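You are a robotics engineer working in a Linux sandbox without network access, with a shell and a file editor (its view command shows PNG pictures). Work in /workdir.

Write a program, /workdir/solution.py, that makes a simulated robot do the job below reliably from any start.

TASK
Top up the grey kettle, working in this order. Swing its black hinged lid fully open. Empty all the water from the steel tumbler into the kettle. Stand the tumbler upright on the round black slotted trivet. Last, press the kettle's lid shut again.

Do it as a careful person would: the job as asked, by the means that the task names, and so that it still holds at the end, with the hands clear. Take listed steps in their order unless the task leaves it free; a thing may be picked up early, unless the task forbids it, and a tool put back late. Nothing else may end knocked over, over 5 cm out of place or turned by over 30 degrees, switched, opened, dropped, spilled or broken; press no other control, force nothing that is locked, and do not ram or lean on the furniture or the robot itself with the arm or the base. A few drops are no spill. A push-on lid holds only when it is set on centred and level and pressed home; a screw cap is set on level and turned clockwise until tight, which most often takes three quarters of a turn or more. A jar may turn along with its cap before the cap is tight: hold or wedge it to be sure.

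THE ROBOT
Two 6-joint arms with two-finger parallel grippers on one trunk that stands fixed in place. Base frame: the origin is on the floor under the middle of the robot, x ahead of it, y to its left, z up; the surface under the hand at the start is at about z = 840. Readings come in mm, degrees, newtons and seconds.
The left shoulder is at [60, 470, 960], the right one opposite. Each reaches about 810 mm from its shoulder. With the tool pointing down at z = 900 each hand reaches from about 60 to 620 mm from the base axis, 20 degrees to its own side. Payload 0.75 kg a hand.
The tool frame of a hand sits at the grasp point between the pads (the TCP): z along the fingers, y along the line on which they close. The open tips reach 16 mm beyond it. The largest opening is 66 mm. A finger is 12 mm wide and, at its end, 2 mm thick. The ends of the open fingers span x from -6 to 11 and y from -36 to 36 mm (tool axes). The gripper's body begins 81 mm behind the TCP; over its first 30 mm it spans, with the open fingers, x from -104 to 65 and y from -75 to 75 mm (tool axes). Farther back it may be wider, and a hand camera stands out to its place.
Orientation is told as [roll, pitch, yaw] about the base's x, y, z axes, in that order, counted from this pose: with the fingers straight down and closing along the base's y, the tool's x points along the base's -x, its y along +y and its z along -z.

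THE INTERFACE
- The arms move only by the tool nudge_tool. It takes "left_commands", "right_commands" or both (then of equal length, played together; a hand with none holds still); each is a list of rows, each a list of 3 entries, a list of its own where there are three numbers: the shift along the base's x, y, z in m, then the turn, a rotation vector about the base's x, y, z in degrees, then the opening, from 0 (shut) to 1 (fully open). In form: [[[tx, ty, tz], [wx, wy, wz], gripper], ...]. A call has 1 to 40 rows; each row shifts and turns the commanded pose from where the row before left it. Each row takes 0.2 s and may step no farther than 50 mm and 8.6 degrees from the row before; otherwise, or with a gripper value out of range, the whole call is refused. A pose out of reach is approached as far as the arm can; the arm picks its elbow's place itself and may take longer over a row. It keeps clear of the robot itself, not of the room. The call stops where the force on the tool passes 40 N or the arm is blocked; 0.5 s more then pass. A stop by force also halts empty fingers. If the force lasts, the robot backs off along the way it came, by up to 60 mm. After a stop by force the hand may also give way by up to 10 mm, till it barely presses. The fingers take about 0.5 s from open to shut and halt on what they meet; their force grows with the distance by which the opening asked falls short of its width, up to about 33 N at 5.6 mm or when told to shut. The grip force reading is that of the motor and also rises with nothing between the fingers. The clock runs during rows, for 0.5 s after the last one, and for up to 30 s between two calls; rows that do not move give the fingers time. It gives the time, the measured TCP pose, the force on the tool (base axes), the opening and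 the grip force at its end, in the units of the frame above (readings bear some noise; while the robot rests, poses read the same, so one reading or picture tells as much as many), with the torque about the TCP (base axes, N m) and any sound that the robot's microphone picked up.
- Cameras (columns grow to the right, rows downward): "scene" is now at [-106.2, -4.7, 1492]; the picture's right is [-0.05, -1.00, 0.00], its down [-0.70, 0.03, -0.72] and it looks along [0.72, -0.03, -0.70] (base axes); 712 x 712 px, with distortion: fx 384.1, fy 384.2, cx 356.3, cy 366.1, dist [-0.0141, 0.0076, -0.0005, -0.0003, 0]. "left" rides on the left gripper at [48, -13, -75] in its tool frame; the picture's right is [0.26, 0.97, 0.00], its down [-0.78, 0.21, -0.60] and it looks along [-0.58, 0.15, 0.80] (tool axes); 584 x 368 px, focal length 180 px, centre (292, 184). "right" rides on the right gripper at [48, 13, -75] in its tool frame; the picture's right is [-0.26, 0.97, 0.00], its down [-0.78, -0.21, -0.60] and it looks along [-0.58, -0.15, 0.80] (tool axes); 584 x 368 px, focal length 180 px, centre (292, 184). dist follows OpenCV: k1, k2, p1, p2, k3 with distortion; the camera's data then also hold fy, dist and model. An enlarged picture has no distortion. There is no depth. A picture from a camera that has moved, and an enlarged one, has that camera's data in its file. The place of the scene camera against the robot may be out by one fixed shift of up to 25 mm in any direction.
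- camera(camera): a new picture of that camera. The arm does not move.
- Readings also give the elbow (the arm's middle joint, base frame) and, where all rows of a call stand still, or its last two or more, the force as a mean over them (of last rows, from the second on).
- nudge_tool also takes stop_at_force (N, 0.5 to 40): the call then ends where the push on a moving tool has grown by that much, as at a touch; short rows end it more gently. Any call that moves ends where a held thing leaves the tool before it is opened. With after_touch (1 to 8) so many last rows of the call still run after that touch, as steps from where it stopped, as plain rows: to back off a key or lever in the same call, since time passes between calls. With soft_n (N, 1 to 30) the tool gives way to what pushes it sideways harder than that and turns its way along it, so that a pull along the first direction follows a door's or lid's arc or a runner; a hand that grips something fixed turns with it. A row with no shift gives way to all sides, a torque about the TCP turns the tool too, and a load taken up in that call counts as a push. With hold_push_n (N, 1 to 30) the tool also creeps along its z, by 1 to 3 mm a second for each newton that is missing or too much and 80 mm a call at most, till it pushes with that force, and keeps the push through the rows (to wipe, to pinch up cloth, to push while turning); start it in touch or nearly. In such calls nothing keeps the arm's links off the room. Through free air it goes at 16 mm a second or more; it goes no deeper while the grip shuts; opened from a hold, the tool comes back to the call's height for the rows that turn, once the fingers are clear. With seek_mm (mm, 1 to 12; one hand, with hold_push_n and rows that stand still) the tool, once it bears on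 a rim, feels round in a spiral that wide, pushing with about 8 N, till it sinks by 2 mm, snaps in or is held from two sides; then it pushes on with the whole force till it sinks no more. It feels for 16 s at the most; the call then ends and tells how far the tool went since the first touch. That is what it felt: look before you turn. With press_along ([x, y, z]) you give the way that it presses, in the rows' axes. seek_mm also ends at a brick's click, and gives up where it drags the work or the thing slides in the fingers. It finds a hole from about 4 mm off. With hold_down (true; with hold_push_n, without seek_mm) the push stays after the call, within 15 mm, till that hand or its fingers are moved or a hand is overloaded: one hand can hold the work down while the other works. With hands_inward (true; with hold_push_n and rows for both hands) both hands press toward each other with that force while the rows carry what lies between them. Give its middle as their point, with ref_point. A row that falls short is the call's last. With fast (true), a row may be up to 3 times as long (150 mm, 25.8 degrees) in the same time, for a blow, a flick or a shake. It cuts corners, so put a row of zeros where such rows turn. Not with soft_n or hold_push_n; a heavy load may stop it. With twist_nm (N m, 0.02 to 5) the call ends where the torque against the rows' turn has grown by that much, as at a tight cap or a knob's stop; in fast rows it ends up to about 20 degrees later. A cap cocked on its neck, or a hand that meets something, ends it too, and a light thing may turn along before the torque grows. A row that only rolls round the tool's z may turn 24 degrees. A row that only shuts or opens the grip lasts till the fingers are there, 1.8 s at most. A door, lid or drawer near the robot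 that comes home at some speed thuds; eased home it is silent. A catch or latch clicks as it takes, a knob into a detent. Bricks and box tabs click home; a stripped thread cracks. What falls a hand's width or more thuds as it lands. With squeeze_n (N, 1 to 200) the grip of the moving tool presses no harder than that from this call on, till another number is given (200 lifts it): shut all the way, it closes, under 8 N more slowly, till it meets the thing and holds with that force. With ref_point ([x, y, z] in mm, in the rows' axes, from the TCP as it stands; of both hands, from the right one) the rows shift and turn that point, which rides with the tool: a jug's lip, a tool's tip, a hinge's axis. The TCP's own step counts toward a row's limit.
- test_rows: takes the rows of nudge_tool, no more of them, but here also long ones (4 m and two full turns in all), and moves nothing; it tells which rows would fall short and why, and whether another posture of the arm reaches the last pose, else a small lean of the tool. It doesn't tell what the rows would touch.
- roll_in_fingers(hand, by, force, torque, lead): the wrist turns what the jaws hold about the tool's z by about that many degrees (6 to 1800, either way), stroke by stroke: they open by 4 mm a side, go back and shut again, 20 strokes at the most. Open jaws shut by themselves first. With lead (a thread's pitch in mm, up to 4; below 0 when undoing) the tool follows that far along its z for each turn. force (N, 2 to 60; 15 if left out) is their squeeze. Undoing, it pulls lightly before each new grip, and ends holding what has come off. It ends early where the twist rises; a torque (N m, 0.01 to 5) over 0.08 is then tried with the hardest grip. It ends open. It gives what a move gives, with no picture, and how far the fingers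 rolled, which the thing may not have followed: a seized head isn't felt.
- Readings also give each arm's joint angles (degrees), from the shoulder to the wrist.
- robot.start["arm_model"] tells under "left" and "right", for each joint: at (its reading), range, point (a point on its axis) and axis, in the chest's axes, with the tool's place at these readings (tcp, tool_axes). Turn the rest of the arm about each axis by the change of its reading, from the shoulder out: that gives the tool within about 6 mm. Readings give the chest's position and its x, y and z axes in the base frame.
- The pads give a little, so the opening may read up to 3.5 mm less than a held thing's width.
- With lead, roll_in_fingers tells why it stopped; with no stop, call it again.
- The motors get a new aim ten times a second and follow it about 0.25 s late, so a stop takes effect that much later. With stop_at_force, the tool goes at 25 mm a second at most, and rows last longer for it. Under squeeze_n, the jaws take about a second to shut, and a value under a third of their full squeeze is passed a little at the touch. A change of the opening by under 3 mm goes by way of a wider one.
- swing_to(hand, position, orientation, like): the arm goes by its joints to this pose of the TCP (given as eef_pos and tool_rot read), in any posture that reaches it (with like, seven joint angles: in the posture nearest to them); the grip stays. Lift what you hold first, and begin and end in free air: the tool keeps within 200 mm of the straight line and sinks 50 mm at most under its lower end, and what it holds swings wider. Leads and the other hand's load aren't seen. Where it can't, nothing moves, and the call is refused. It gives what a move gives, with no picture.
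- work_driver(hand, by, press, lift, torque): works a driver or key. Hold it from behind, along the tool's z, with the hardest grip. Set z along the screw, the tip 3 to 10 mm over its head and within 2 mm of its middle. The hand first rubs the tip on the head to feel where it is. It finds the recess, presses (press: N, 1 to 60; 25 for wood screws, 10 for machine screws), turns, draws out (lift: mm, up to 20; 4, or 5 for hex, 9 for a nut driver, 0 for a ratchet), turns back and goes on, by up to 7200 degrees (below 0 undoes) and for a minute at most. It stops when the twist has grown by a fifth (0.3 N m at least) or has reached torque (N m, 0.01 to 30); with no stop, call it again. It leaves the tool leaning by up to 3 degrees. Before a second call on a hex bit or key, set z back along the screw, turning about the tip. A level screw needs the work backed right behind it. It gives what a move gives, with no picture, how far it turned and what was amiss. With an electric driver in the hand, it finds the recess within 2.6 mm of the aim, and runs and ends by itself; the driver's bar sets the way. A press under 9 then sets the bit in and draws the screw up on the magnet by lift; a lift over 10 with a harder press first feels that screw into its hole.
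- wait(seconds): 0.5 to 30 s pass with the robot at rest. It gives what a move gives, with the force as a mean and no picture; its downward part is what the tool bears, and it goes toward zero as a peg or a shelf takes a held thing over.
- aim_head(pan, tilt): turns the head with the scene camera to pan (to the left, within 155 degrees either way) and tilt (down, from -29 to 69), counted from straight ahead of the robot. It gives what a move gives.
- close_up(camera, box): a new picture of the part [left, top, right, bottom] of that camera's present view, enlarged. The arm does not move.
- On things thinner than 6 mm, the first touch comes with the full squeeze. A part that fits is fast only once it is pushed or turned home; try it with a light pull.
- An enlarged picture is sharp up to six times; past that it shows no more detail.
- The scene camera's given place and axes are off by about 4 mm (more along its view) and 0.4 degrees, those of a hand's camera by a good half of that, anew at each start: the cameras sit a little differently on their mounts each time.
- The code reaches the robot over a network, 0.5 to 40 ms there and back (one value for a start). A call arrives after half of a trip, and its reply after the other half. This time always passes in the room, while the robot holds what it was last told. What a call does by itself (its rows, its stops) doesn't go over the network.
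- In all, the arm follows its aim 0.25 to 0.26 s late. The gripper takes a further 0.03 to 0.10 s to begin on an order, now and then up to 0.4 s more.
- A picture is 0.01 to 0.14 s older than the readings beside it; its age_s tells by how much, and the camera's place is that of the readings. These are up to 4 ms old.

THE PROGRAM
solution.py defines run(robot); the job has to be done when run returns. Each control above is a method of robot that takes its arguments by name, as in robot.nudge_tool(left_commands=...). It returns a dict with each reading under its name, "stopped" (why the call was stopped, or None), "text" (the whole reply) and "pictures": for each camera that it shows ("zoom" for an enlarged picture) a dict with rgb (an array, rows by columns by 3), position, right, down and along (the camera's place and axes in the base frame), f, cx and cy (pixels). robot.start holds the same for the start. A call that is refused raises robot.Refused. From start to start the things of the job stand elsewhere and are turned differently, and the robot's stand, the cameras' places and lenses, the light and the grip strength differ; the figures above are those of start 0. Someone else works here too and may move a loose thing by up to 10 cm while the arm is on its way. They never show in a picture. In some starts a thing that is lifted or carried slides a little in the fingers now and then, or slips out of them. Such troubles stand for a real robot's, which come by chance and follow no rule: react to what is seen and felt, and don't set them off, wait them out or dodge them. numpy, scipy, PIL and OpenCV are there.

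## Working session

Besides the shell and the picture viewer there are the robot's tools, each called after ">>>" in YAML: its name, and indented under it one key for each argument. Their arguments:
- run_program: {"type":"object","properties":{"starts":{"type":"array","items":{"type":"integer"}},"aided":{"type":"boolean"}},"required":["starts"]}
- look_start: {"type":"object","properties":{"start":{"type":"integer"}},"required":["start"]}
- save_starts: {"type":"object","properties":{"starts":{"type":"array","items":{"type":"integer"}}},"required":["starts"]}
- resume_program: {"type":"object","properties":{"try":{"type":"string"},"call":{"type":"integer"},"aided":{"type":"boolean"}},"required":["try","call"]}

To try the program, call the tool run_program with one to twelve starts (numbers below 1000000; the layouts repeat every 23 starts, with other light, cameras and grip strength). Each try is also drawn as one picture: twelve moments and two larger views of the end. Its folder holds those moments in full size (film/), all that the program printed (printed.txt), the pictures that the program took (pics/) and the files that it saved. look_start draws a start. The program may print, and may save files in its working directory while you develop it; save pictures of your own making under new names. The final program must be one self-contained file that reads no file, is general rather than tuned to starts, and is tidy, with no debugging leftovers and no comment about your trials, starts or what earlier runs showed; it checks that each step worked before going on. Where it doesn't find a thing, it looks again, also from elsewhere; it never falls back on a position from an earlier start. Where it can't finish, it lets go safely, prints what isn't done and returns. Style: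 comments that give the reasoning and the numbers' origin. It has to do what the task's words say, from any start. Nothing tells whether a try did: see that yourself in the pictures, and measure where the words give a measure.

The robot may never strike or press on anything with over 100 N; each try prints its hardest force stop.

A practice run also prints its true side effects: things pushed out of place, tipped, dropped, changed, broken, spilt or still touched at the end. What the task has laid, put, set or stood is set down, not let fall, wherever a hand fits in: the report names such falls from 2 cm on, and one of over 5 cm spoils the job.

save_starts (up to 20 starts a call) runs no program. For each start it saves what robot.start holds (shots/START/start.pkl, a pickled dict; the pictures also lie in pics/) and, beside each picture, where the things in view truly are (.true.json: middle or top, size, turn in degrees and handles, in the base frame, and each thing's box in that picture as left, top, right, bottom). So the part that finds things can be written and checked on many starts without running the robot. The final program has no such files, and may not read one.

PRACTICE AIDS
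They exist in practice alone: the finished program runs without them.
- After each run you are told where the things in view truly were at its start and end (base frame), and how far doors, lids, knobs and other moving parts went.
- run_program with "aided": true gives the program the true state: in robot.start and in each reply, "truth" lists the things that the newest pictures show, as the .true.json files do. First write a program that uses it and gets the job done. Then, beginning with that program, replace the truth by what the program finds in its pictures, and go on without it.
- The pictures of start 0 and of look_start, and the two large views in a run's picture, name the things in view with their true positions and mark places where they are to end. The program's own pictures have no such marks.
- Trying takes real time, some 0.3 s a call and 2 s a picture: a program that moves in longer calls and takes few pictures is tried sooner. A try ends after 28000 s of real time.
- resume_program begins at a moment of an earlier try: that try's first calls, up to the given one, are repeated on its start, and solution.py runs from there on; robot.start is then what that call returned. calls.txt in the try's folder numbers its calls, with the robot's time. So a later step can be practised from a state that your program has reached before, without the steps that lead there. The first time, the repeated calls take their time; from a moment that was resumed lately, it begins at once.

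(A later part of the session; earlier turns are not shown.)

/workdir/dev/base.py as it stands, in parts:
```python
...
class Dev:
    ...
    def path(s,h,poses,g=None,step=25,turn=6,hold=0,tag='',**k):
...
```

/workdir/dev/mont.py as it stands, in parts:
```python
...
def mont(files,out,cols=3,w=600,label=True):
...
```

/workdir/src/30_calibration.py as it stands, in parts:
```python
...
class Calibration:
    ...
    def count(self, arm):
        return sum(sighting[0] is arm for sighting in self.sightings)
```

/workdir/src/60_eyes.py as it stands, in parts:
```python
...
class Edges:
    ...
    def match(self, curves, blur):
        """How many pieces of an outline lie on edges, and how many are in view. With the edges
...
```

>>> run_program:
  starts: [926,927,928,929,930,938,920,921,922,923,924,925]

```text
start 926: the program ran to its end; ended at 338 s after 248 calls; force stops 0; side effects: none; picture: runs/031_start926/film.png
truly, at the start (base frame, mm): kettle lid middle [469.0, 104.0, 1039.0], turned to -0.0 degrees (shut 0.0, open 82.0); steel tumbler middle [265.0, -1.0, 888.0], turned -171.0 degrees; kettle middle [485.0, 81.0, 938.0], turned -55.0 degrees; trivet top [361.0, -229.0, 858.0], turned 78.0 degrees; trivet middle [361.0, -229.0, 849.0], turned 78.0 degrees; water bowl middle [620.0, 400.0, 872.0], turned -90.0 degrees
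truly, at the end (base frame, mm): kettle lid middle [470.0, 104.0, 1039.0], turned to -0.0 degrees (shut 0.0, open 82.0); steel tumbler middle [359.0, -228.0, 906.0], turned 137.0 degrees; kettle middle [485.0, 81.0, 938.0], turned -56.0 degrees; trivet top [361.0, -229.0, 858.0], turned 78.0 degrees; trivet middle [361.0, -229.0, 849.0], turned 78.0 degrees; water bowl middle [620.0, 400.0, 872.0], turned -90.0 degrees
truly, parts that move: kettle lid turns from 0 (shut) to 82 (open) degrees: -0 at the start, -0 to 82 on the way, -0 at the end; kettle switch turns from 0 (shut) to 14 (open) degrees: -0 at the start, -0 to -0 on the way, 0 at the end; top drawer slides from 0 (shut) to 465 (open) mm: 0 at the start, 0 to 0 on the way, 0 at the end; right burner knob turns from 0 (shut) to 170 (open) degrees: 0 at the start, 0 to 0 on the way, 0 at the end; gas cock turns from 0 (shut) to 90 (open) degrees: -0 at the start, -0 to -0 on the way, -0 at the end; second drawer slides from 0 (shut) to 465 (open) mm: 0 at the start, 0 to 0 on the way, 0 at the end
Done.

start 927: the program ran to its end; ended at 347 s after 272 calls; force stops 0; side effects: none; picture: runs/031_start927/film.png
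truly, at the start (base frame, mm): kettle lid middle [549.0, 34.0, 1039.0], turned to -0.0 degrees (shut 0.0, open 82.0); steel tumbler middle [287.0, -97.0, 888.0], turned 61.0 degrees; kettle middle [556.0, 7.0, 938.0], turned -76.0 degrees; trivet top [362.0, -274.0, 858.0], turned -179.0 degrees; trivet middle [362.0, -274.0, 849.0], turned -179.0 degrees; small steel bowl middle [580.0, 600.0, 858.0], turned -90.0 degrees; water bowl middle [620.0, 350.0, 872.0], turned -90.0 degrees
truly, at the end (base frame, mm): kettle lid middle [550.0, 36.0, 1039.0], turned to -0.0 degrees (shut 0.0, open 82.0); steel tumbler middle [363.0, -274.0, 906.0], turned 3.0 degrees; kettle middle [555.0, 8.0, 938.0], turned -77.0 degrees; trivet top [362.0, -274.0, 858.0], turned -179.0 degrees; trivet middle [362.0, -274.0, 849.0], turned -179.0 degrees; small steel bowl middle [580.0, 600.0, 858.0], turned -90.0 degrees; water bowl middle [620.0, 350.0, 872.0], turned -90.0 degrees
truly, parts that move: kettle lid turns from 0 (shut) to 82 (open) degrees: -0 at the start, -0 to 82 on the way, -0 at the end; kettle switch turns from 0 (shut) to 14 (open) degrees: -0 at the start, -0 to -0 on the way, 0 at the end; top drawer slides from 0 (shut) to 465 (open) mm: 0 at the start, 0 to 0 on the way, 0 at the end; gas cock turns from 0 (shut) to 90 (open) degrees: -0 at the start, -0 to -0 on the way, -0 at the end; right burner knob turns from 0 (shut) to 170 (open) degrees: 0 at the start, 0 to 0 on the way, 0 at the end; second drawer slides from 0 (shut) to 465 (open) mm: 0 at the start, 0 to 0 on the way, 0 at the end
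Done.

start 928: the program ran to its end; ended at 357 s after 265 calls; force stops 0; side effects: none; picture: runs/031_start928/film.png
truly, at the start (base frame, mm): kettle lid middle [595.0, 121.0, 1039.0], turned to -0.0 degrees (shut 0.0, open 82.0); steel tumbler middle [345.0, 17.0, 888.0], turned 46.0 degrees; kettle middle [571.0, 136.0, 938.0], turned 149.0 degrees; trivet top [420.0, -226.0, 858.0], turned -179.0 degrees; trivet middle [420.0, -226.0, 849.0], turned -179.0 degrees
truly, at the end (base frame, mm): kettle lid middle [595.0, 121.0, 1039.0], turned to -0.0 degrees (shut 0.0, open 82.0); steel tumbler middle [419.0, -222.0, 906.0], turned -12.0 degrees; kettle middle [571.0, 136.0, 938.0], turned 149.0 degrees; trivet top [420.0, -226.0, 858.0], turned -179.0 degrees; trivet middle [420.0, -226.0, 849.0], turned -179.0 degrees
truly, parts that move: kettle lid turns from 0 (shut) to 82 (open) degrees: -0 at the start, -0 to 82 on the way, -0 at the end; kettle switch turns from 0 (shut) to 14 (open) degrees: -0 at the start, -0 to -0 on the way, 0 at the end; top drawer slides from 0 (shut) to 465 (open) mm: 0 at the start, 0 to 0 on the way, 0 at the end; second drawer slides from 0 (shut) to 465 (open) mm: 0 at the start, 0 to 0 on the way, 0 at the end
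Done.

start 929: the program ran to its end; ended at 294 s after 211 calls; force stops 0; side effects: none; picture: runs/031_start929/film.png
truly, at the start (base frame, mm): kettle lid middle [498.0, 149.0, 1039.0], turned to -0.0 degrees (shut 0.0, open 82.0); steel tumbler middle [280.0, -105.0, 888.0], turned 25.0 degrees; kettle middle [500.0, 177.0, 938.0], turned 86.0 degrees; trivet top [452.0, -181.0, 858.0], turned -92.0 degrees; water bowl middle [620.0, 450.0, 872.0], turned -90.0 degrees; trivet middle [452.0, -181.0, 849.0], turned -92.0 degrees
truly, at the end (base frame, mm): kettle lid middle [498.0, 150.0, 1039.0], turned to -0.0 degrees (shut 0.0, open 82.0); steel tumbler middle [452.0, -183.0, 906.0], turned 36.0 degrees; kettle middle [500.0, 178.0, 938.0], turned 86.0 degrees; trivet top [452.0, -181.0, 858.0], turned -92.0 degrees; water bowl middle [620.0, 450.0, 872.0], turned -90.0 degrees; trivet middle [452.0, -181.0, 849.0], turned -92.0 degrees
truly, parts that move: kettle lid turns from 0 (shut) to 82 (open) degrees: -0 at the start, -0 to 82 on the way, -0 at the end; kettle switch turns from 0 (shut) to 14 (open) degrees: -0 at the start, -0 to -0 on the way, 0 at the end; top drawer slides from 0 (shut) to 465 (open) mm: 0 at the start, 0 to 0 on the way, 0 at the end; gas cock turns from 0 (shut) to 90 (open) degrees: -0 at the start, -0 to -0 on the way, -0 at the end
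Done.

start 930: the program ran to its end; ended at 347 s after 251 calls; force stops 0; side effects: none; picture: runs/031_start930/film.png
truly, at the start (base frame, mm): kettle lid middle [557.0, 99.0, 1039.0], turned to -0.0 degrees (shut 0.0, open 82.0); steel tumbler middle [295.0, -199.0, 888.0], turned 152.0 degrees; kettle middle [583.0, 110.0, 938.0], turned 25.0 degrees; trivet top [457.0, -210.0, 858.0], turned 86.0 degrees; trivet middle [457.0, -210.0, 849.0], turned 86.0 degrees; water bowl middle [620.0, 400.0, 872.0], turned -90.0 degrees; small steel bowl middle [580.0, 650.0, 858.0], turned -90.0 degrees
truly, at the end (base frame, mm): kettle lid middle [556.0, 99.0, 1039.0], turned to -0.0 degrees (shut 0.0, open 82.0); steel tumbler middle [458.0, -210.0, 906.0], turned 132.0 degrees; kettle middle [582.0, 110.0, 938.0], turned 24.0 degrees; trivet top [457.0, -210.0, 858.0], turned 86.0 degrees; trivet middle [457.0, -210.0, 849.0], turned 86.0 degrees; water bowl middle [620.0, 400.0, 872.0], turned -90.0 degrees; small steel bowl middle [580.0, 650.0, 858.0], turned -90.0 degrees
truly, parts that move: kettle lid turns from 0 (shut) to 82 (open) degrees: -0 at the start, -0 to 82 on the way, -0 at the end; top drawer slides from 0 (shut) to 465 (open) mm: 0 at the start, 0 to 0 on the way, 0 at the end; gas cock turns from 0 (shut) to 90 (open) degrees: -0 at the start, -0 to -0 on the way, -0 at the end; kettle switch turns from 0 (shut) to 14 (open) degrees: -0 at the start, -0 to -0 on the way, 0 at the end; left steelware cupboard door turns from 0 (shut) to 108 (open) degrees: 0 at the start, 0 to 0 on the way, 0 at the end; second drawer slides from 0 (shut) to 465 (open) mm: 0 at the start, 0 to 0 on the way, 0 at the end
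Done.

start 938: the program ran to its end; ended at 341 s after 247 calls; force stops 0; side effects: none; picture: runs/031_start938/film.png
truly, at the start (base frame, mm): kettle lid middle [574.0, 35.0, 1039.0], turned to -0.0 degrees (shut 0.0, open 82.0); steel tumbler middle [287.0, -67.0, 888.0], turned -156.0 degrees; kettle middle [546.0, 38.0, 938.0], turned 174.0 degrees; trivet top [460.0, -180.0, 858.0], turned -90.0 degrees; water bowl middle [620.0, 400.0, 872.0], turned -90.0 degrees; trivet middle [460.0, -180.0, 849.0], turned -90.0 degrees; small steel bowl middle [580.0, 650.0, 858.0], turned -90.0 degrees
truly, at the end (base frame, mm): kettle lid middle [573.0, 35.0, 1039.0], turned to -0.0 degrees (shut 0.0, open 82.0); steel tumbler middle [460.0, -181.0, 906.0], turned -180.0 degrees; kettle middle [546.0, 39.0, 938.0], turned 174.0 degrees; trivet top [460.0, -180.0, 858.0], turned -90.0 degrees; water bowl middle [620.0, 400.0, 872.0], turned -90.0 degrees; small steel bowl middle [580.0, 650.0, 858.0], turned -90.0 degrees; trivet middle [460.0, -180.0, 849.0], turned -90.0 degrees
truly, parts that move: kettle lid turns from 0 (shut) to 82 (open) degrees: -0 at the start, -0 to 82 on the way, -0 at the end; kettle switch turns from 0 (shut) to 14 (open) degrees: -0 at the start, -0 to -0 on the way, 0 at the end; top drawer slides from 0 (shut) to 465 (open) mm: 0 at the start, 0 to 0 on the way, 0 at the end; gas cock turns from 0 (shut) to 90 (open) degrees: -0 at the start, -0 to -0 on the way, -0 at the end; right burner knob turns from 0 (shut) to 170 (open) degrees: 0 at the start, 0 to 0 on the way, 0 at the end; second drawer slides from 0 (shut) to 465 (open) mm: 0 at the start, 0 to 0 on the way, 0 at the end
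Done.

start 920: the program ran to its end; ended at 296 s after 221 calls; force stops 0; side effects: none; picture: runs/031_start920/film.png
truly, at the start (base frame, mm): kettle lid middle [444.0, 23.0, 1039.0], turned to -0.0 degrees (shut 0.0, open 82.0); steel tumbler middle [264.0, 50.0, 888.0], turned -94.0 degrees; kettle middle [440.0, 51.0, 938.0], turned 99.0 degrees; trivet top [470.0, -235.0, 858.0], turned 88.0 degrees; trivet middle [470.0, -235.0, 849.0], turned 88.0 degrees; water bowl middle [620.0, 400.0, 872.0], turned -90.0 degrees
truly, at the end (base frame, mm): kettle lid middle [444.0, 24.0, 1039.0], turned to -0.0 degrees (shut 0.0, open 82.0); steel tumbler middle [471.0, -233.0, 906.0], turned -132.0 degrees; kettle middle [440.0, 51.0, 938.0], turned 100.0 degrees; trivet top [470.0, -235.0, 858.0], turned 88.0 degrees; trivet middle [470.0, -235.0, 849.0], turned 88.0 degrees; water bowl middle [620.0, 400.0, 872.0], turned -90.0 degrees; small steel bowl middle [580.0, 650.0, 858.0], turned -90.0 degrees
truly, parts that move: kettle lid turns from 0 (shut) to 82 (open) degrees: -0 at the start, -0 to 82 on the way, -0 at the end; kettle switch turns from 0 (shut) to 14 (open) degrees: -0 at the start, -0 to -0 on the way, 0 at the end; top drawer slides from 0 (shut) to 465 (open) mm: 0 at the start, 0 to 0 on the way, 0 at the end; right burner knob turns from 0 (shut) to 170 (open) degrees: 0 at the start, 0 to 0 on the way, 0 at the end; gas cock turns from 0 (shut) to 90 (open) degrees: -0 at the start, -0 to -0 on the way, -0 at the end; second drawer slides from 0 (shut) to 465 (open) mm: 0 at the start, 0 to 0 on the way, 0 at the end
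Done.

start 921: the program ran to its end; ended at 288 s after 210 calls; force stops 0; side effects: none; picture: runs/031_start921/film.png
truly, at the start (base frame, mm): kettle lid middle [499.0, 77.0, 1039.0], turned to -0.0 degrees (shut 0.0, open 82.0); steel tumbler middle [316.0, -201.0, 888.0], turned 87.0 degrees; kettle middle [524.0, 64.0, 938.0], turned -27.0 degrees; trivet top [473.0, -168.0, 858.0], turned 93.0 degrees; small steel bowl middle [580.0, 550.0, 858.0], turned -90.0 degrees
truly, at the end (base frame, mm): kettle lid middle [500.0, 75.0, 1039.0], turned to -0.0 degrees (shut 0.0, open 82.0); steel tumbler middle [474.0, -167.0, 906.0], turned 45.0 degrees; kettle middle [525.0, 63.0, 938.0], turned -26.0 degrees; trivet top [473.0, -168.0, 858.0], turned 93.0 degrees; small steel bowl middle [580.0, 550.0, 858.0], turned -90.0 degrees
truly, parts that move: kettle lid turns from 0 (shut) to 82 (open) degrees: -0 at the start, -0 to 82 on the way, -0 at the end; kettle switch turns from 0 (shut) to 14 (open) degrees: -0 at the start, -0 to -0 on the way, 0 at the end; top drawer slides from 0 (shut) to 465 (open) mm: 0 at the start, 0 to 0 on the way, 0 at the end; gas cock turns from 0 (shut) to 90 (open) degrees: -0 at the start, -0 to -0 on the way, -0 at the end; right burner knob turns from 0 (shut) to 170 (open) degrees: 0 at the start, 0 to 0 on the way, 0 at the end; second drawer slides from 0 (shut) to 465 (open) mm: 0 at the start, 0 to 0 on the way, 0 at the end
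Done.

start 922: the program ran to its end; ended at 283 s after 211 calls; force stops 0; side effects: none; picture: runs/031_start922/film.png
truly, at the start (base frame, mm): kettle lid middle [415.0, 61.0, 1039.0], turned to -0.0 degrees (shut 0.0, open 82.0); steel tumbler middle [385.0, -117.0, 888.0], turned 70.0 degrees; kettle middle [440.0, 73.0, 938.0], turned 27.0 degrees; trivet top [390.0, -306.0, 858.0], turned -73.0 degrees; trivet middle [390.0, -306.0, 849.0], turned -73.0 degrees; small steel bowl middle [580.0, 600.0, 858.0], turned -90.0 degrees; water bowl middle [620.0, 350.0, 872.0], turned -90.0 degrees
truly, at the end (base frame, mm): kettle lid middle [415.0, 61.0, 1039.0], turned to -0.0 degrees (shut 0.0, open 82.0); steel tumbler middle [392.0, -306.0, 906.0], turned 119.0 degrees; kettle middle [440.0, 73.0, 938.0], turned 27.0 degrees; trivet top [390.0, -306.0, 858.0], turned -74.0 degrees; trivet middle [390.0, -306.0, 849.0], turned -74.0 degrees; small steel bowl middle [580.0, 600.0, 858.0], turned -90.0 degrees; water bowl middle [620.0, 350.0, 872.0], turned -90.0 degrees
truly, parts that move: kettle lid turns from 0 (shut) to 82 (open) degrees: -0 at the start, -0 to 82 on the way, -0 at the end; kettle switch turns from 0 (shut) to 14 (open) degrees: -0 at the start, -0 to -0 on the way, 0 at the end; top drawer slides from 0 (shut) to 465 (open) mm: 0 at the start, 0 to 0 on the way, 0 at the end; gas cock turns from 0 (shut) to 90 (open) degrees: -0 at the start, -0 to -0 on the way, -0 at the end; second drawer slides from 0 (shut) to 465 (open) mm: 0 at the start, 0 to 0 on the way, 0 at the end
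Done.

start 923: the program ran to its end; ended at 300 s after 220 calls; force stops 0; side effects: none; picture: runs/031_start923/film.png
truly, at the start (base frame, mm): kettle lid middle [520.0, 40.0, 1039.0], turned to -0.0 degrees (shut 0.0, open 82.0); steel tumbler middle [339.0, -20.0, 888.0], turned 18.0 degrees; kettle middle [516.0, 68.0, 938.0], turned 100.0 degrees; trivet top [405.0, -269.0, 858.0], turned -95.0 degrees; trivet middle [405.0, -269.0, 849.0], turned -95.0 degrees
truly, at the end (base frame, mm): kettle lid middle [521.0, 42.0, 1039.0], turned to -0.0 degrees (shut 0.0, open 82.0); steel tumbler middle [406.0, -268.0, 906.0], turned 23.0 degrees; kettle middle [516.0, 70.0, 938.0], turned 102.0 degrees; trivet top [405.0, -269.0, 858.0], turned -95.0 degrees; trivet middle [405.0, -269.0, 849.0], turned -95.0 degrees
truly, parts that move: kettle lid turns from 0 (shut) to 82 (open) degrees: -0 at the start, -0 to 82 on the way, -0 at the end; kettle switch turns from 0 (shut) to 14 (open) degrees: -0 at the start, -0 to -0 on the way, 0 at the end; top drawer slides from 0 (shut) to 465 (open) mm: 0 at the start, 0 to 0 on the way, 0 at the end; right burner knob turns from 0 (shut) to 170 (open) degrees: 0 at the start, 0 to 0 on the way, 0 at the end; second drawer slides from 0 (shut) to 465 (open) mm: 0 at the start, 0 to 0 on the way, 0 at the end
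Done.

start 924: the program ran to its end; ended at 293 s after 212 calls; force stops 0; side effects: none; picture: runs/031_start924/film.png
truly, at the start (base frame, mm): kettle lid middle [464.0, 52.0, 1039.0], turned to -0.0 degrees (shut 0.0, open 82.0); steel tumbler middle [348.0, -244.0, 888.0], turned -30.0 degrees; kettle middle [469.0, 80.0, 938.0], turned 82.0 degrees; trivet top [526.0, -178.0, 858.0], turned -176.0 degrees
truly, at the end (base frame, mm): kettle lid middle [464.0, 53.0, 1039.0], turned to -0.0 degrees (shut 0.0, open 82.0); steel tumbler middle [527.0, -178.0, 906.0], turned 0.0 degrees; kettle middle [469.0, 80.0, 938.0], turned 81.0 degrees; trivet top [526.0, -178.0, 858.0], turned -176.0 degrees
truly, parts that move: kettle lid turns from 0 (shut) to 82 (open) degrees: -0 at the start, -0 to 82 on the way, -0 at the end; kettle switch turns from 0 (shut) to 14 (open) degrees: -0 at the start, -0 to -0 on the way, 0 at the end; top drawer slides from 0 (shut) to 465 (open) mm: 0 at the start, 0 to 0 on the way, 0 at the end; right burner knob turns from 0 (shut) to 170 (open) degrees: 0 at the start, 0 to 0 on the way, 0 at the end; left steelware cupboard door turns from 0 (shut) to 108 (open) degrees: 0 at the start, 0 to 0 on the way, 0 at the end
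Done.

start 925: the program ran to its end; ended at 291 s after 214 calls; force stops 0; side effects: none; picture: runs/031_start925/film.png
truly, at the start (base frame, mm): kettle lid middle [513.0, 39.0, 1039.0], turned to -0.0 degrees (shut 0.0, open 82.0); steel tumbler middle [263.0, -25.0, 888.0], turned 87.0 degrees; kettle middle [533.0, 59.0, 938.0], turned 46.0 degrees; trivet top [415.0, -226.0, 858.0], turned 79.0 degrees; trivet middle [415.0, -226.0, 849.0], turned 79.0 degrees; water bowl middle [620.0, 400.0, 872.0], turned -90.0 degrees
truly, at the end (base frame, mm): kettle lid middle [513.0, 39.0, 1039.0], turned to -0.0 degrees (shut 0.0, open 82.0); steel tumbler middle [415.0, -224.0, 906.0], turned 51.0 degrees; kettle middle [533.0, 59.0, 938.0], turned 46.0 degrees; trivet top [415.0, -226.0, 858.0], turned 79.0 degrees; trivet middle [415.0, -226.0, 849.0], turned 79.0 degrees; water bowl middle [620.0, 400.0, 872.0], turned -90.0 degrees; small steel bowl middle [580.0, 650.0, 858.0], turned -90.0 degrees; insulated casserole middle [657.0, -491.0, 895.0], turned -90.0 degrees
truly, parts that move: kettle lid turns from 0 (shut) to 82 (open) degrees: -0 at the start, -0 to 82 on the way, -0 at the end; top drawer slides from 0 (shut) to 465 (open) mm: 0 at the start, 0 to 0 on the way, 0 at the end; gas cock turns from 0 (shut) to 90 (open) degrees: -0 at the start, -0 to -0 on the way, -0 at the end; kettle switch turns from 0 (shut) to 14 (open) degrees: -0 at the start, -0 to -0 on the way, 0 at the end; second drawer slides from 0 (shut) to 465 (open) mm: 0 at the start, 0 to 0 on the way, 0 at the end
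Done.
```

View /workdir/runs/031_start926/film.png

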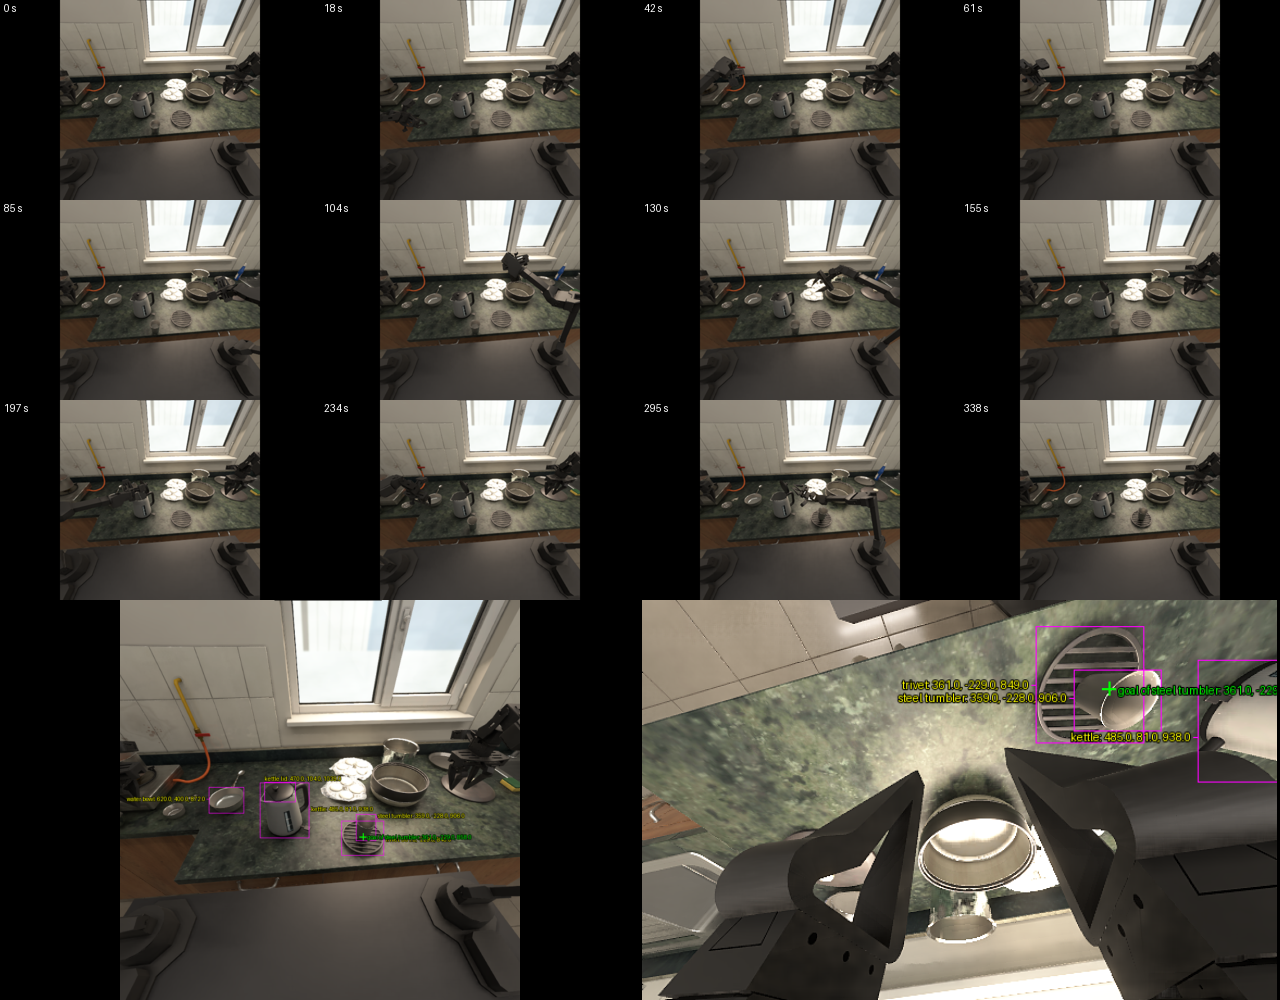

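```bash
cd /workdir; ls runs/031_start926 runs/031_start926/film; ls runs/031_start926/pics | tail -30; cat runs/031_start926/calls.txt | cut -c1-150 | tail -130 | grep -n -v nudge | head -70; cat dev/mont.py; cat runs/031_*/printed.txt | sort | uniq -c
```

```text
runs/031_start926:
calls.txt
film
film.png
pics
printed.txt
solution.py

runs/031_start926/film:
00_0s.png
01_18s.png
02_42s.png
03_61s.png
04_85s.png
05_104s.png
06_130s.png
07_155s.png
08_197s.png
09_234s.png
10_295s.png
11_338s.png
222_zoom.json
222_zoom.png
225_zoom.json
225_zoom.png
226_zoom.json
226_zoom.png
242_zoom.json
242_zoom.png
243_zoom.json
243_zoom.png
244_zoom.json
244_zoom.png
252_zoom.json
252_zoom.png
253_right.json
253_right.png
267_zoom.json
267_zoom.png
268_zoom.json
268_zoom.png
269_zoom.json
269_zoom.png
272_zoom.json
272_zoom.png
283_zoom.json
283_zoom.png
284_zoom.json
284_zoom.png
285_zoom.json
285_zoom.png
8:125 153.0 s swing_to
9:126 155.1 s swing_to
10:127 155.8 s swing_to
11:128 155.8 s close_up
12:129 156.2 s close_up
13:130 156.3 s close_up
15:132 160.7 s swing_to
16:133 162.2 s swing_to
17:134 163.8 s swing_to
18:135 164.5 s swing_to
19:136 164.5 s close_up
23:140 169.6 s close_up
24:141 169.6 s camera
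29:146 179.4 s close_up
31:148 186.2 s close_up
32:149 186.4 s close_up
34:151 190.2 s close_up
35:152 190.4 s close_up
39:156 203.7 s wait
40:157 203.7 s close_up
42:159 213.3 s swing_to
43:160 214.5 s swing_to
44:161 215.3 s swing_to
45:162 215.3 s close_up
54:171 232.9 s swing_to
55:172 234.4 s swing_to
56:173 235.7 s swing_to
57:174 235.7 s close_up
58:175 236.2 s close_up
59:176 236.3 s close_up
61:178 239.8 s swing_to
62:179 241.4 s swing_to
63:180 242.9 s swing_to
64:181 242.9 s close_up
67:184 246.8 s close_up
68:185 246.9 s camera
73:190 256.9 s close_up
74:191 259.8 s swing_to
75:192 259.8 s close_up
76:193 260.1 s close_up
87:204 280.3 s swing_to
88:205 282.1 s swing_to
89:206 283.9 s swing_to
90:207 284.7 s swing_to
91:208 284.7 s close_up
92:209 285.1 s close_up
93:210 285.2 s close_up
95:212 289.5 s swing_to
96:213 291.3 s swing_to
98:215 295.4 s swing_to
99:216 295.4 s close_up
100:217 295.6 s camera
110:227 317.0 s swing_to
111:228 318.6 s swing_to
112:229 320.1 s swing_to
113:230 320.1 s close_up
114:231 320.6 s close_up
115:232 320.7 s close_up
117:234 324.4 s swing_to
118:235 324.4 s close_up
127:244 337.3 s swing_to
128:245 337.3 s close_up
129:246 337.7 s close_up
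130:247 337.9 s close_up
import sys,cv2,numpy as np
def mont(files,out,cols=3,w=600,label=True):
    ims=[]
    for f in files:
        im=cv2.imread(f) if isinstance(f,str) else f
        s=w/im.shape[1]; im=cv2.resize(im,None,fx=s,fy=s,interpolation=cv2.INTER_AREA if s<1 else cv2.INTER_CUBIC)
        if label and isinstance(f,str): cv2.putText(im,'/'.join(f.split('/')[-3::2]),(3,14),0,0.45,(0,255,255),1)
        ims.append(im)
    rows=[]
    for i in range(0,len(ims),cols):
        r=ims[i:i+cols]; h=max(a.shape[0] for a in r)
        row=np.zeros((h,w*cols,3),np.uint8)
        for j,a in enumerate(r): row[:a.shape[0],j*w:j*w+min(w,a.shape[1])]=a[:,:w]
        rows.append(row)
    cv2.imwrite(out,np.vstack(rows))
if __name__=='__main__':
    mont(sys.argv[4:],sys.argv[1],int(sys.argv[2]),int(sys.argv[3]))
     12 Done.
```

```bash
cd /workdir && cat > dev/pours.py <<'EOF'
import sys,glob,os,re
sys.path.insert(0,'/workdir/dev'); from mont import mont
import cv2
pours=[];ends=[]
for d in sorted(glob.glob(f'runs/{sys.argv[1]}_start*')):
    calls=[l.split() for l in open(d+'/calls.txt') if re.match(r'\d+ ',l)]
    kinds=[c[3] for c in calls]
    pics=sorted(glob.glob(d+'/pics/*_zoom.png'),key=lambda f:int(os.path.basename(f).split('_')[0]))
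    last_wait=max(i for i,k in enumerate(kinds) if k=='wait')
    n=kinds[:last_wait].count('close_up')
    assert len(pics)==kinds.count('close_up'),(d,len(pics),kinds.count('close_up'))
    pours.append(pics[n]); ends+= [pics[-3],pics[-1]]
mont(pours,'/tmp/pours.png',4,400); mont(ends,'/tmp/ends.png',6,270)
EOF
python3 dev/pours.py 031
```

```text
(no output)
```

View /tmp/pours.png

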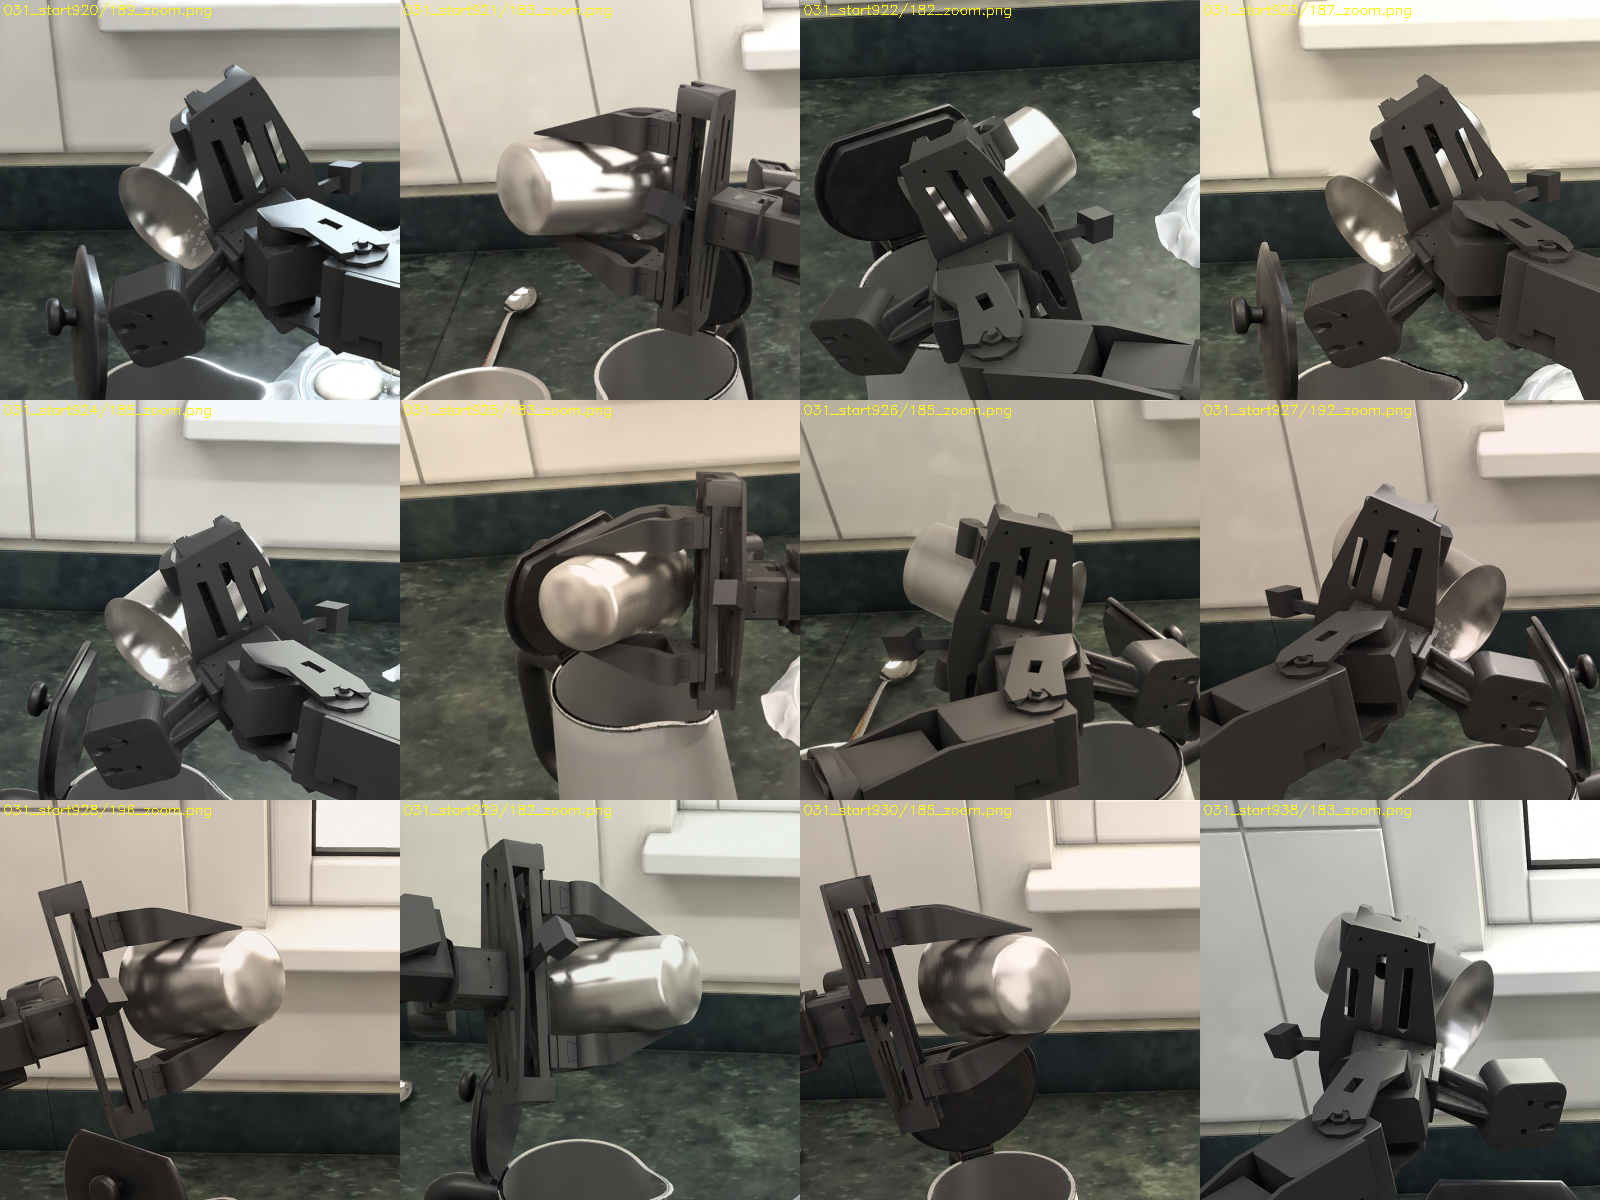

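View /tmp/ends.png

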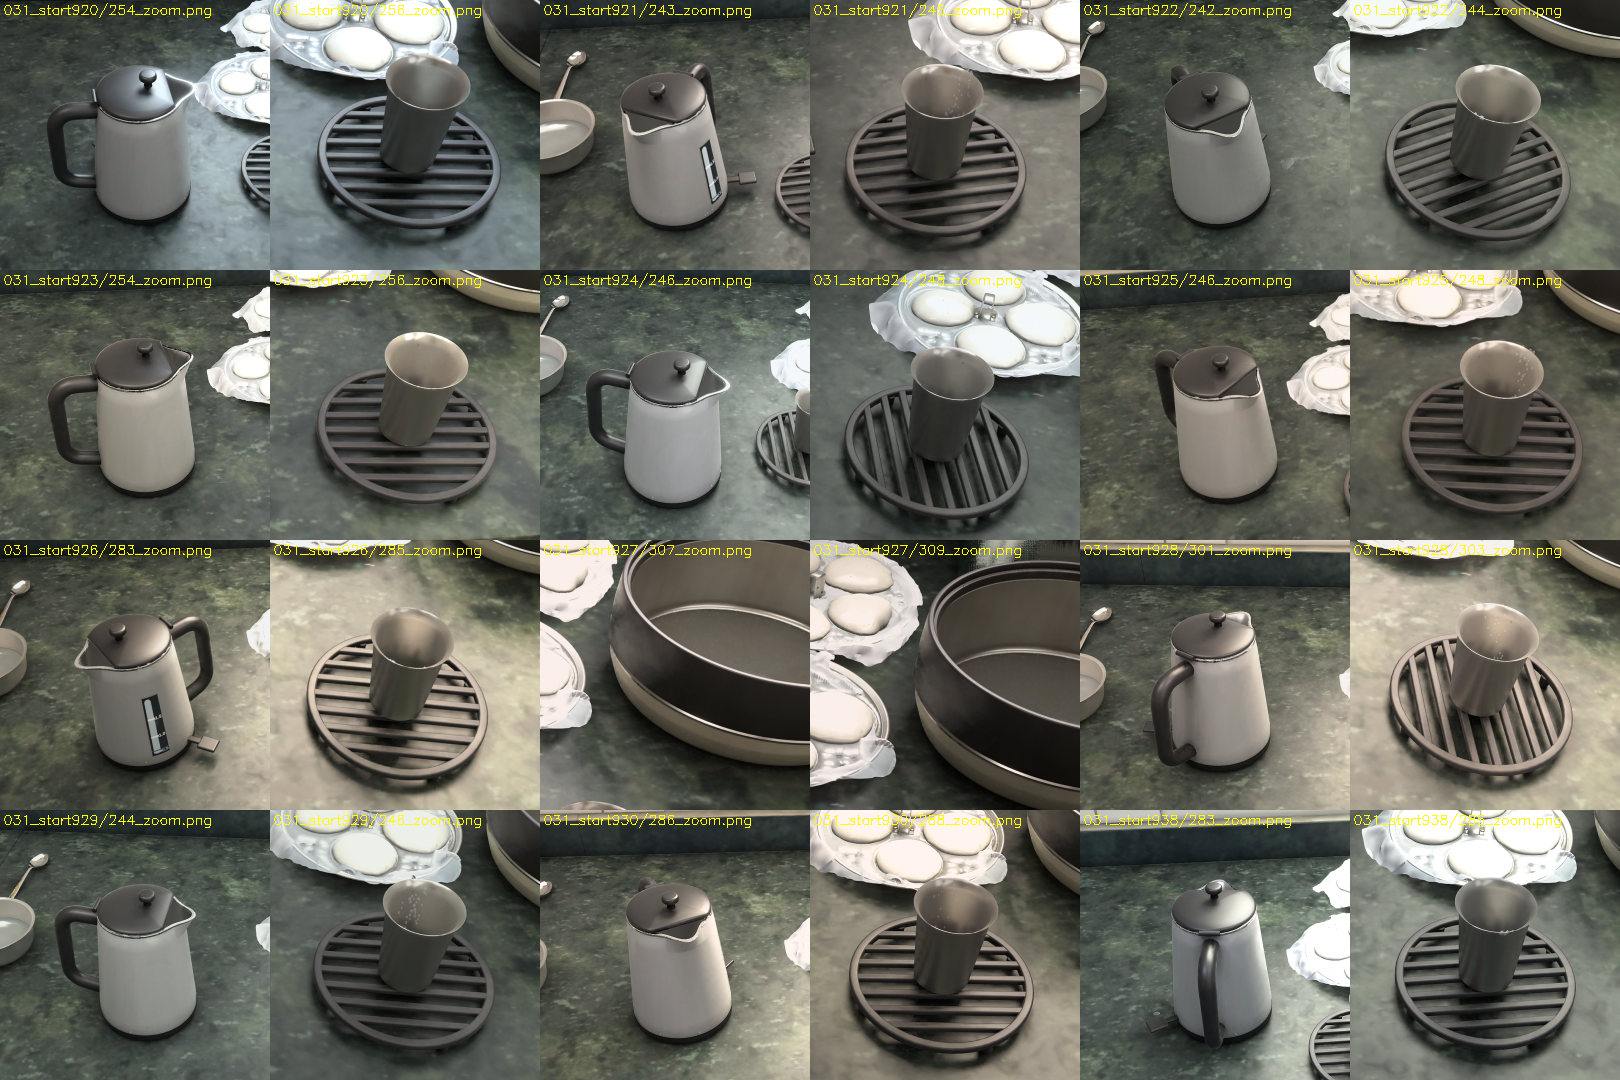

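```bash
cd /workdir && tail -32 runs/031_start927/calls.txt | cut -c1-120; ls runs/031_start927/pics/*.png | sort -t/ -k4 -n | tail -22; python3 dev/mont.py /tmp/m.png 5 320 $(ls runs/031_start927/pics/*_zoom.png | sort -t/ -k4 -n | tail -10)
```

```text
240 326.2 s close_up
241 326.2 s close_up
242 326.3 s close_up
243 326.7 s close_up
244 326.7 s close_up
245 326.8 s close_up
246 326.9 s close_up
247 326.9 s close_up
248 327.0 s close_up
249 329.0 s nudge_tool
250 331.2 s swing_to
251 331.2 s close_up
252 333.0 s nudge_tool
253 334.1 s nudge_tool
254 335.2 s nudge_tool
255 336.7 s nudge_tool
256 337.8 s nudge_tool
257 339.0 s nudge_tool
258 340.1 s nudge_tool
259 341.2 s nudge_tool
260 343.5 s nudge_tool
261 345.6 s swing_to
262 345.6 s close_up
263 346.1 s close_up
264 346.1 s close_up
265 346.2 s close_up
266 346.6 s close_up
267 346.6 s close_up
268 346.7 s close_up
269 346.8 s close_up
270 346.9 s close_up
271 346.9 s close_up
runs/031_start927/pics/263_right.png
runs/031_start927/pics/276_zoom.png
runs/031_start927/pics/277_zoom.png
runs/031_start927/pics/278_zoom.png
runs/031_start927/pics/279_zoom.png
runs/031_start927/pics/280_zoom.png
runs/031_start927/pics/281_zoom.png
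runs/031_start927/pics/282_zoom.png
runs/031_start927/pics/283_zoom.png
runs/031_start927/pics/284_zoom.png
runs/031_start927/pics/285_zoom.png
runs/031_start927/pics/288_zoom.png
runs/031_start927/pics/300_zoom.png
runs/031_start927/pics/301_zoom.png
runs/031_start927/pics/302_zoom.png
runs/031_start927/pics/303_zoom.png
runs/031_start927/pics/304_zoom.png
runs/031_start927/pics/305_zoom.png
runs/031_start927/pics/306_zoom.png
runs/031_start927/pics/307_zoom.png
runs/031_start927/pics/308_zoom.png
runs/031_start927/pics/309_zoom.png
```

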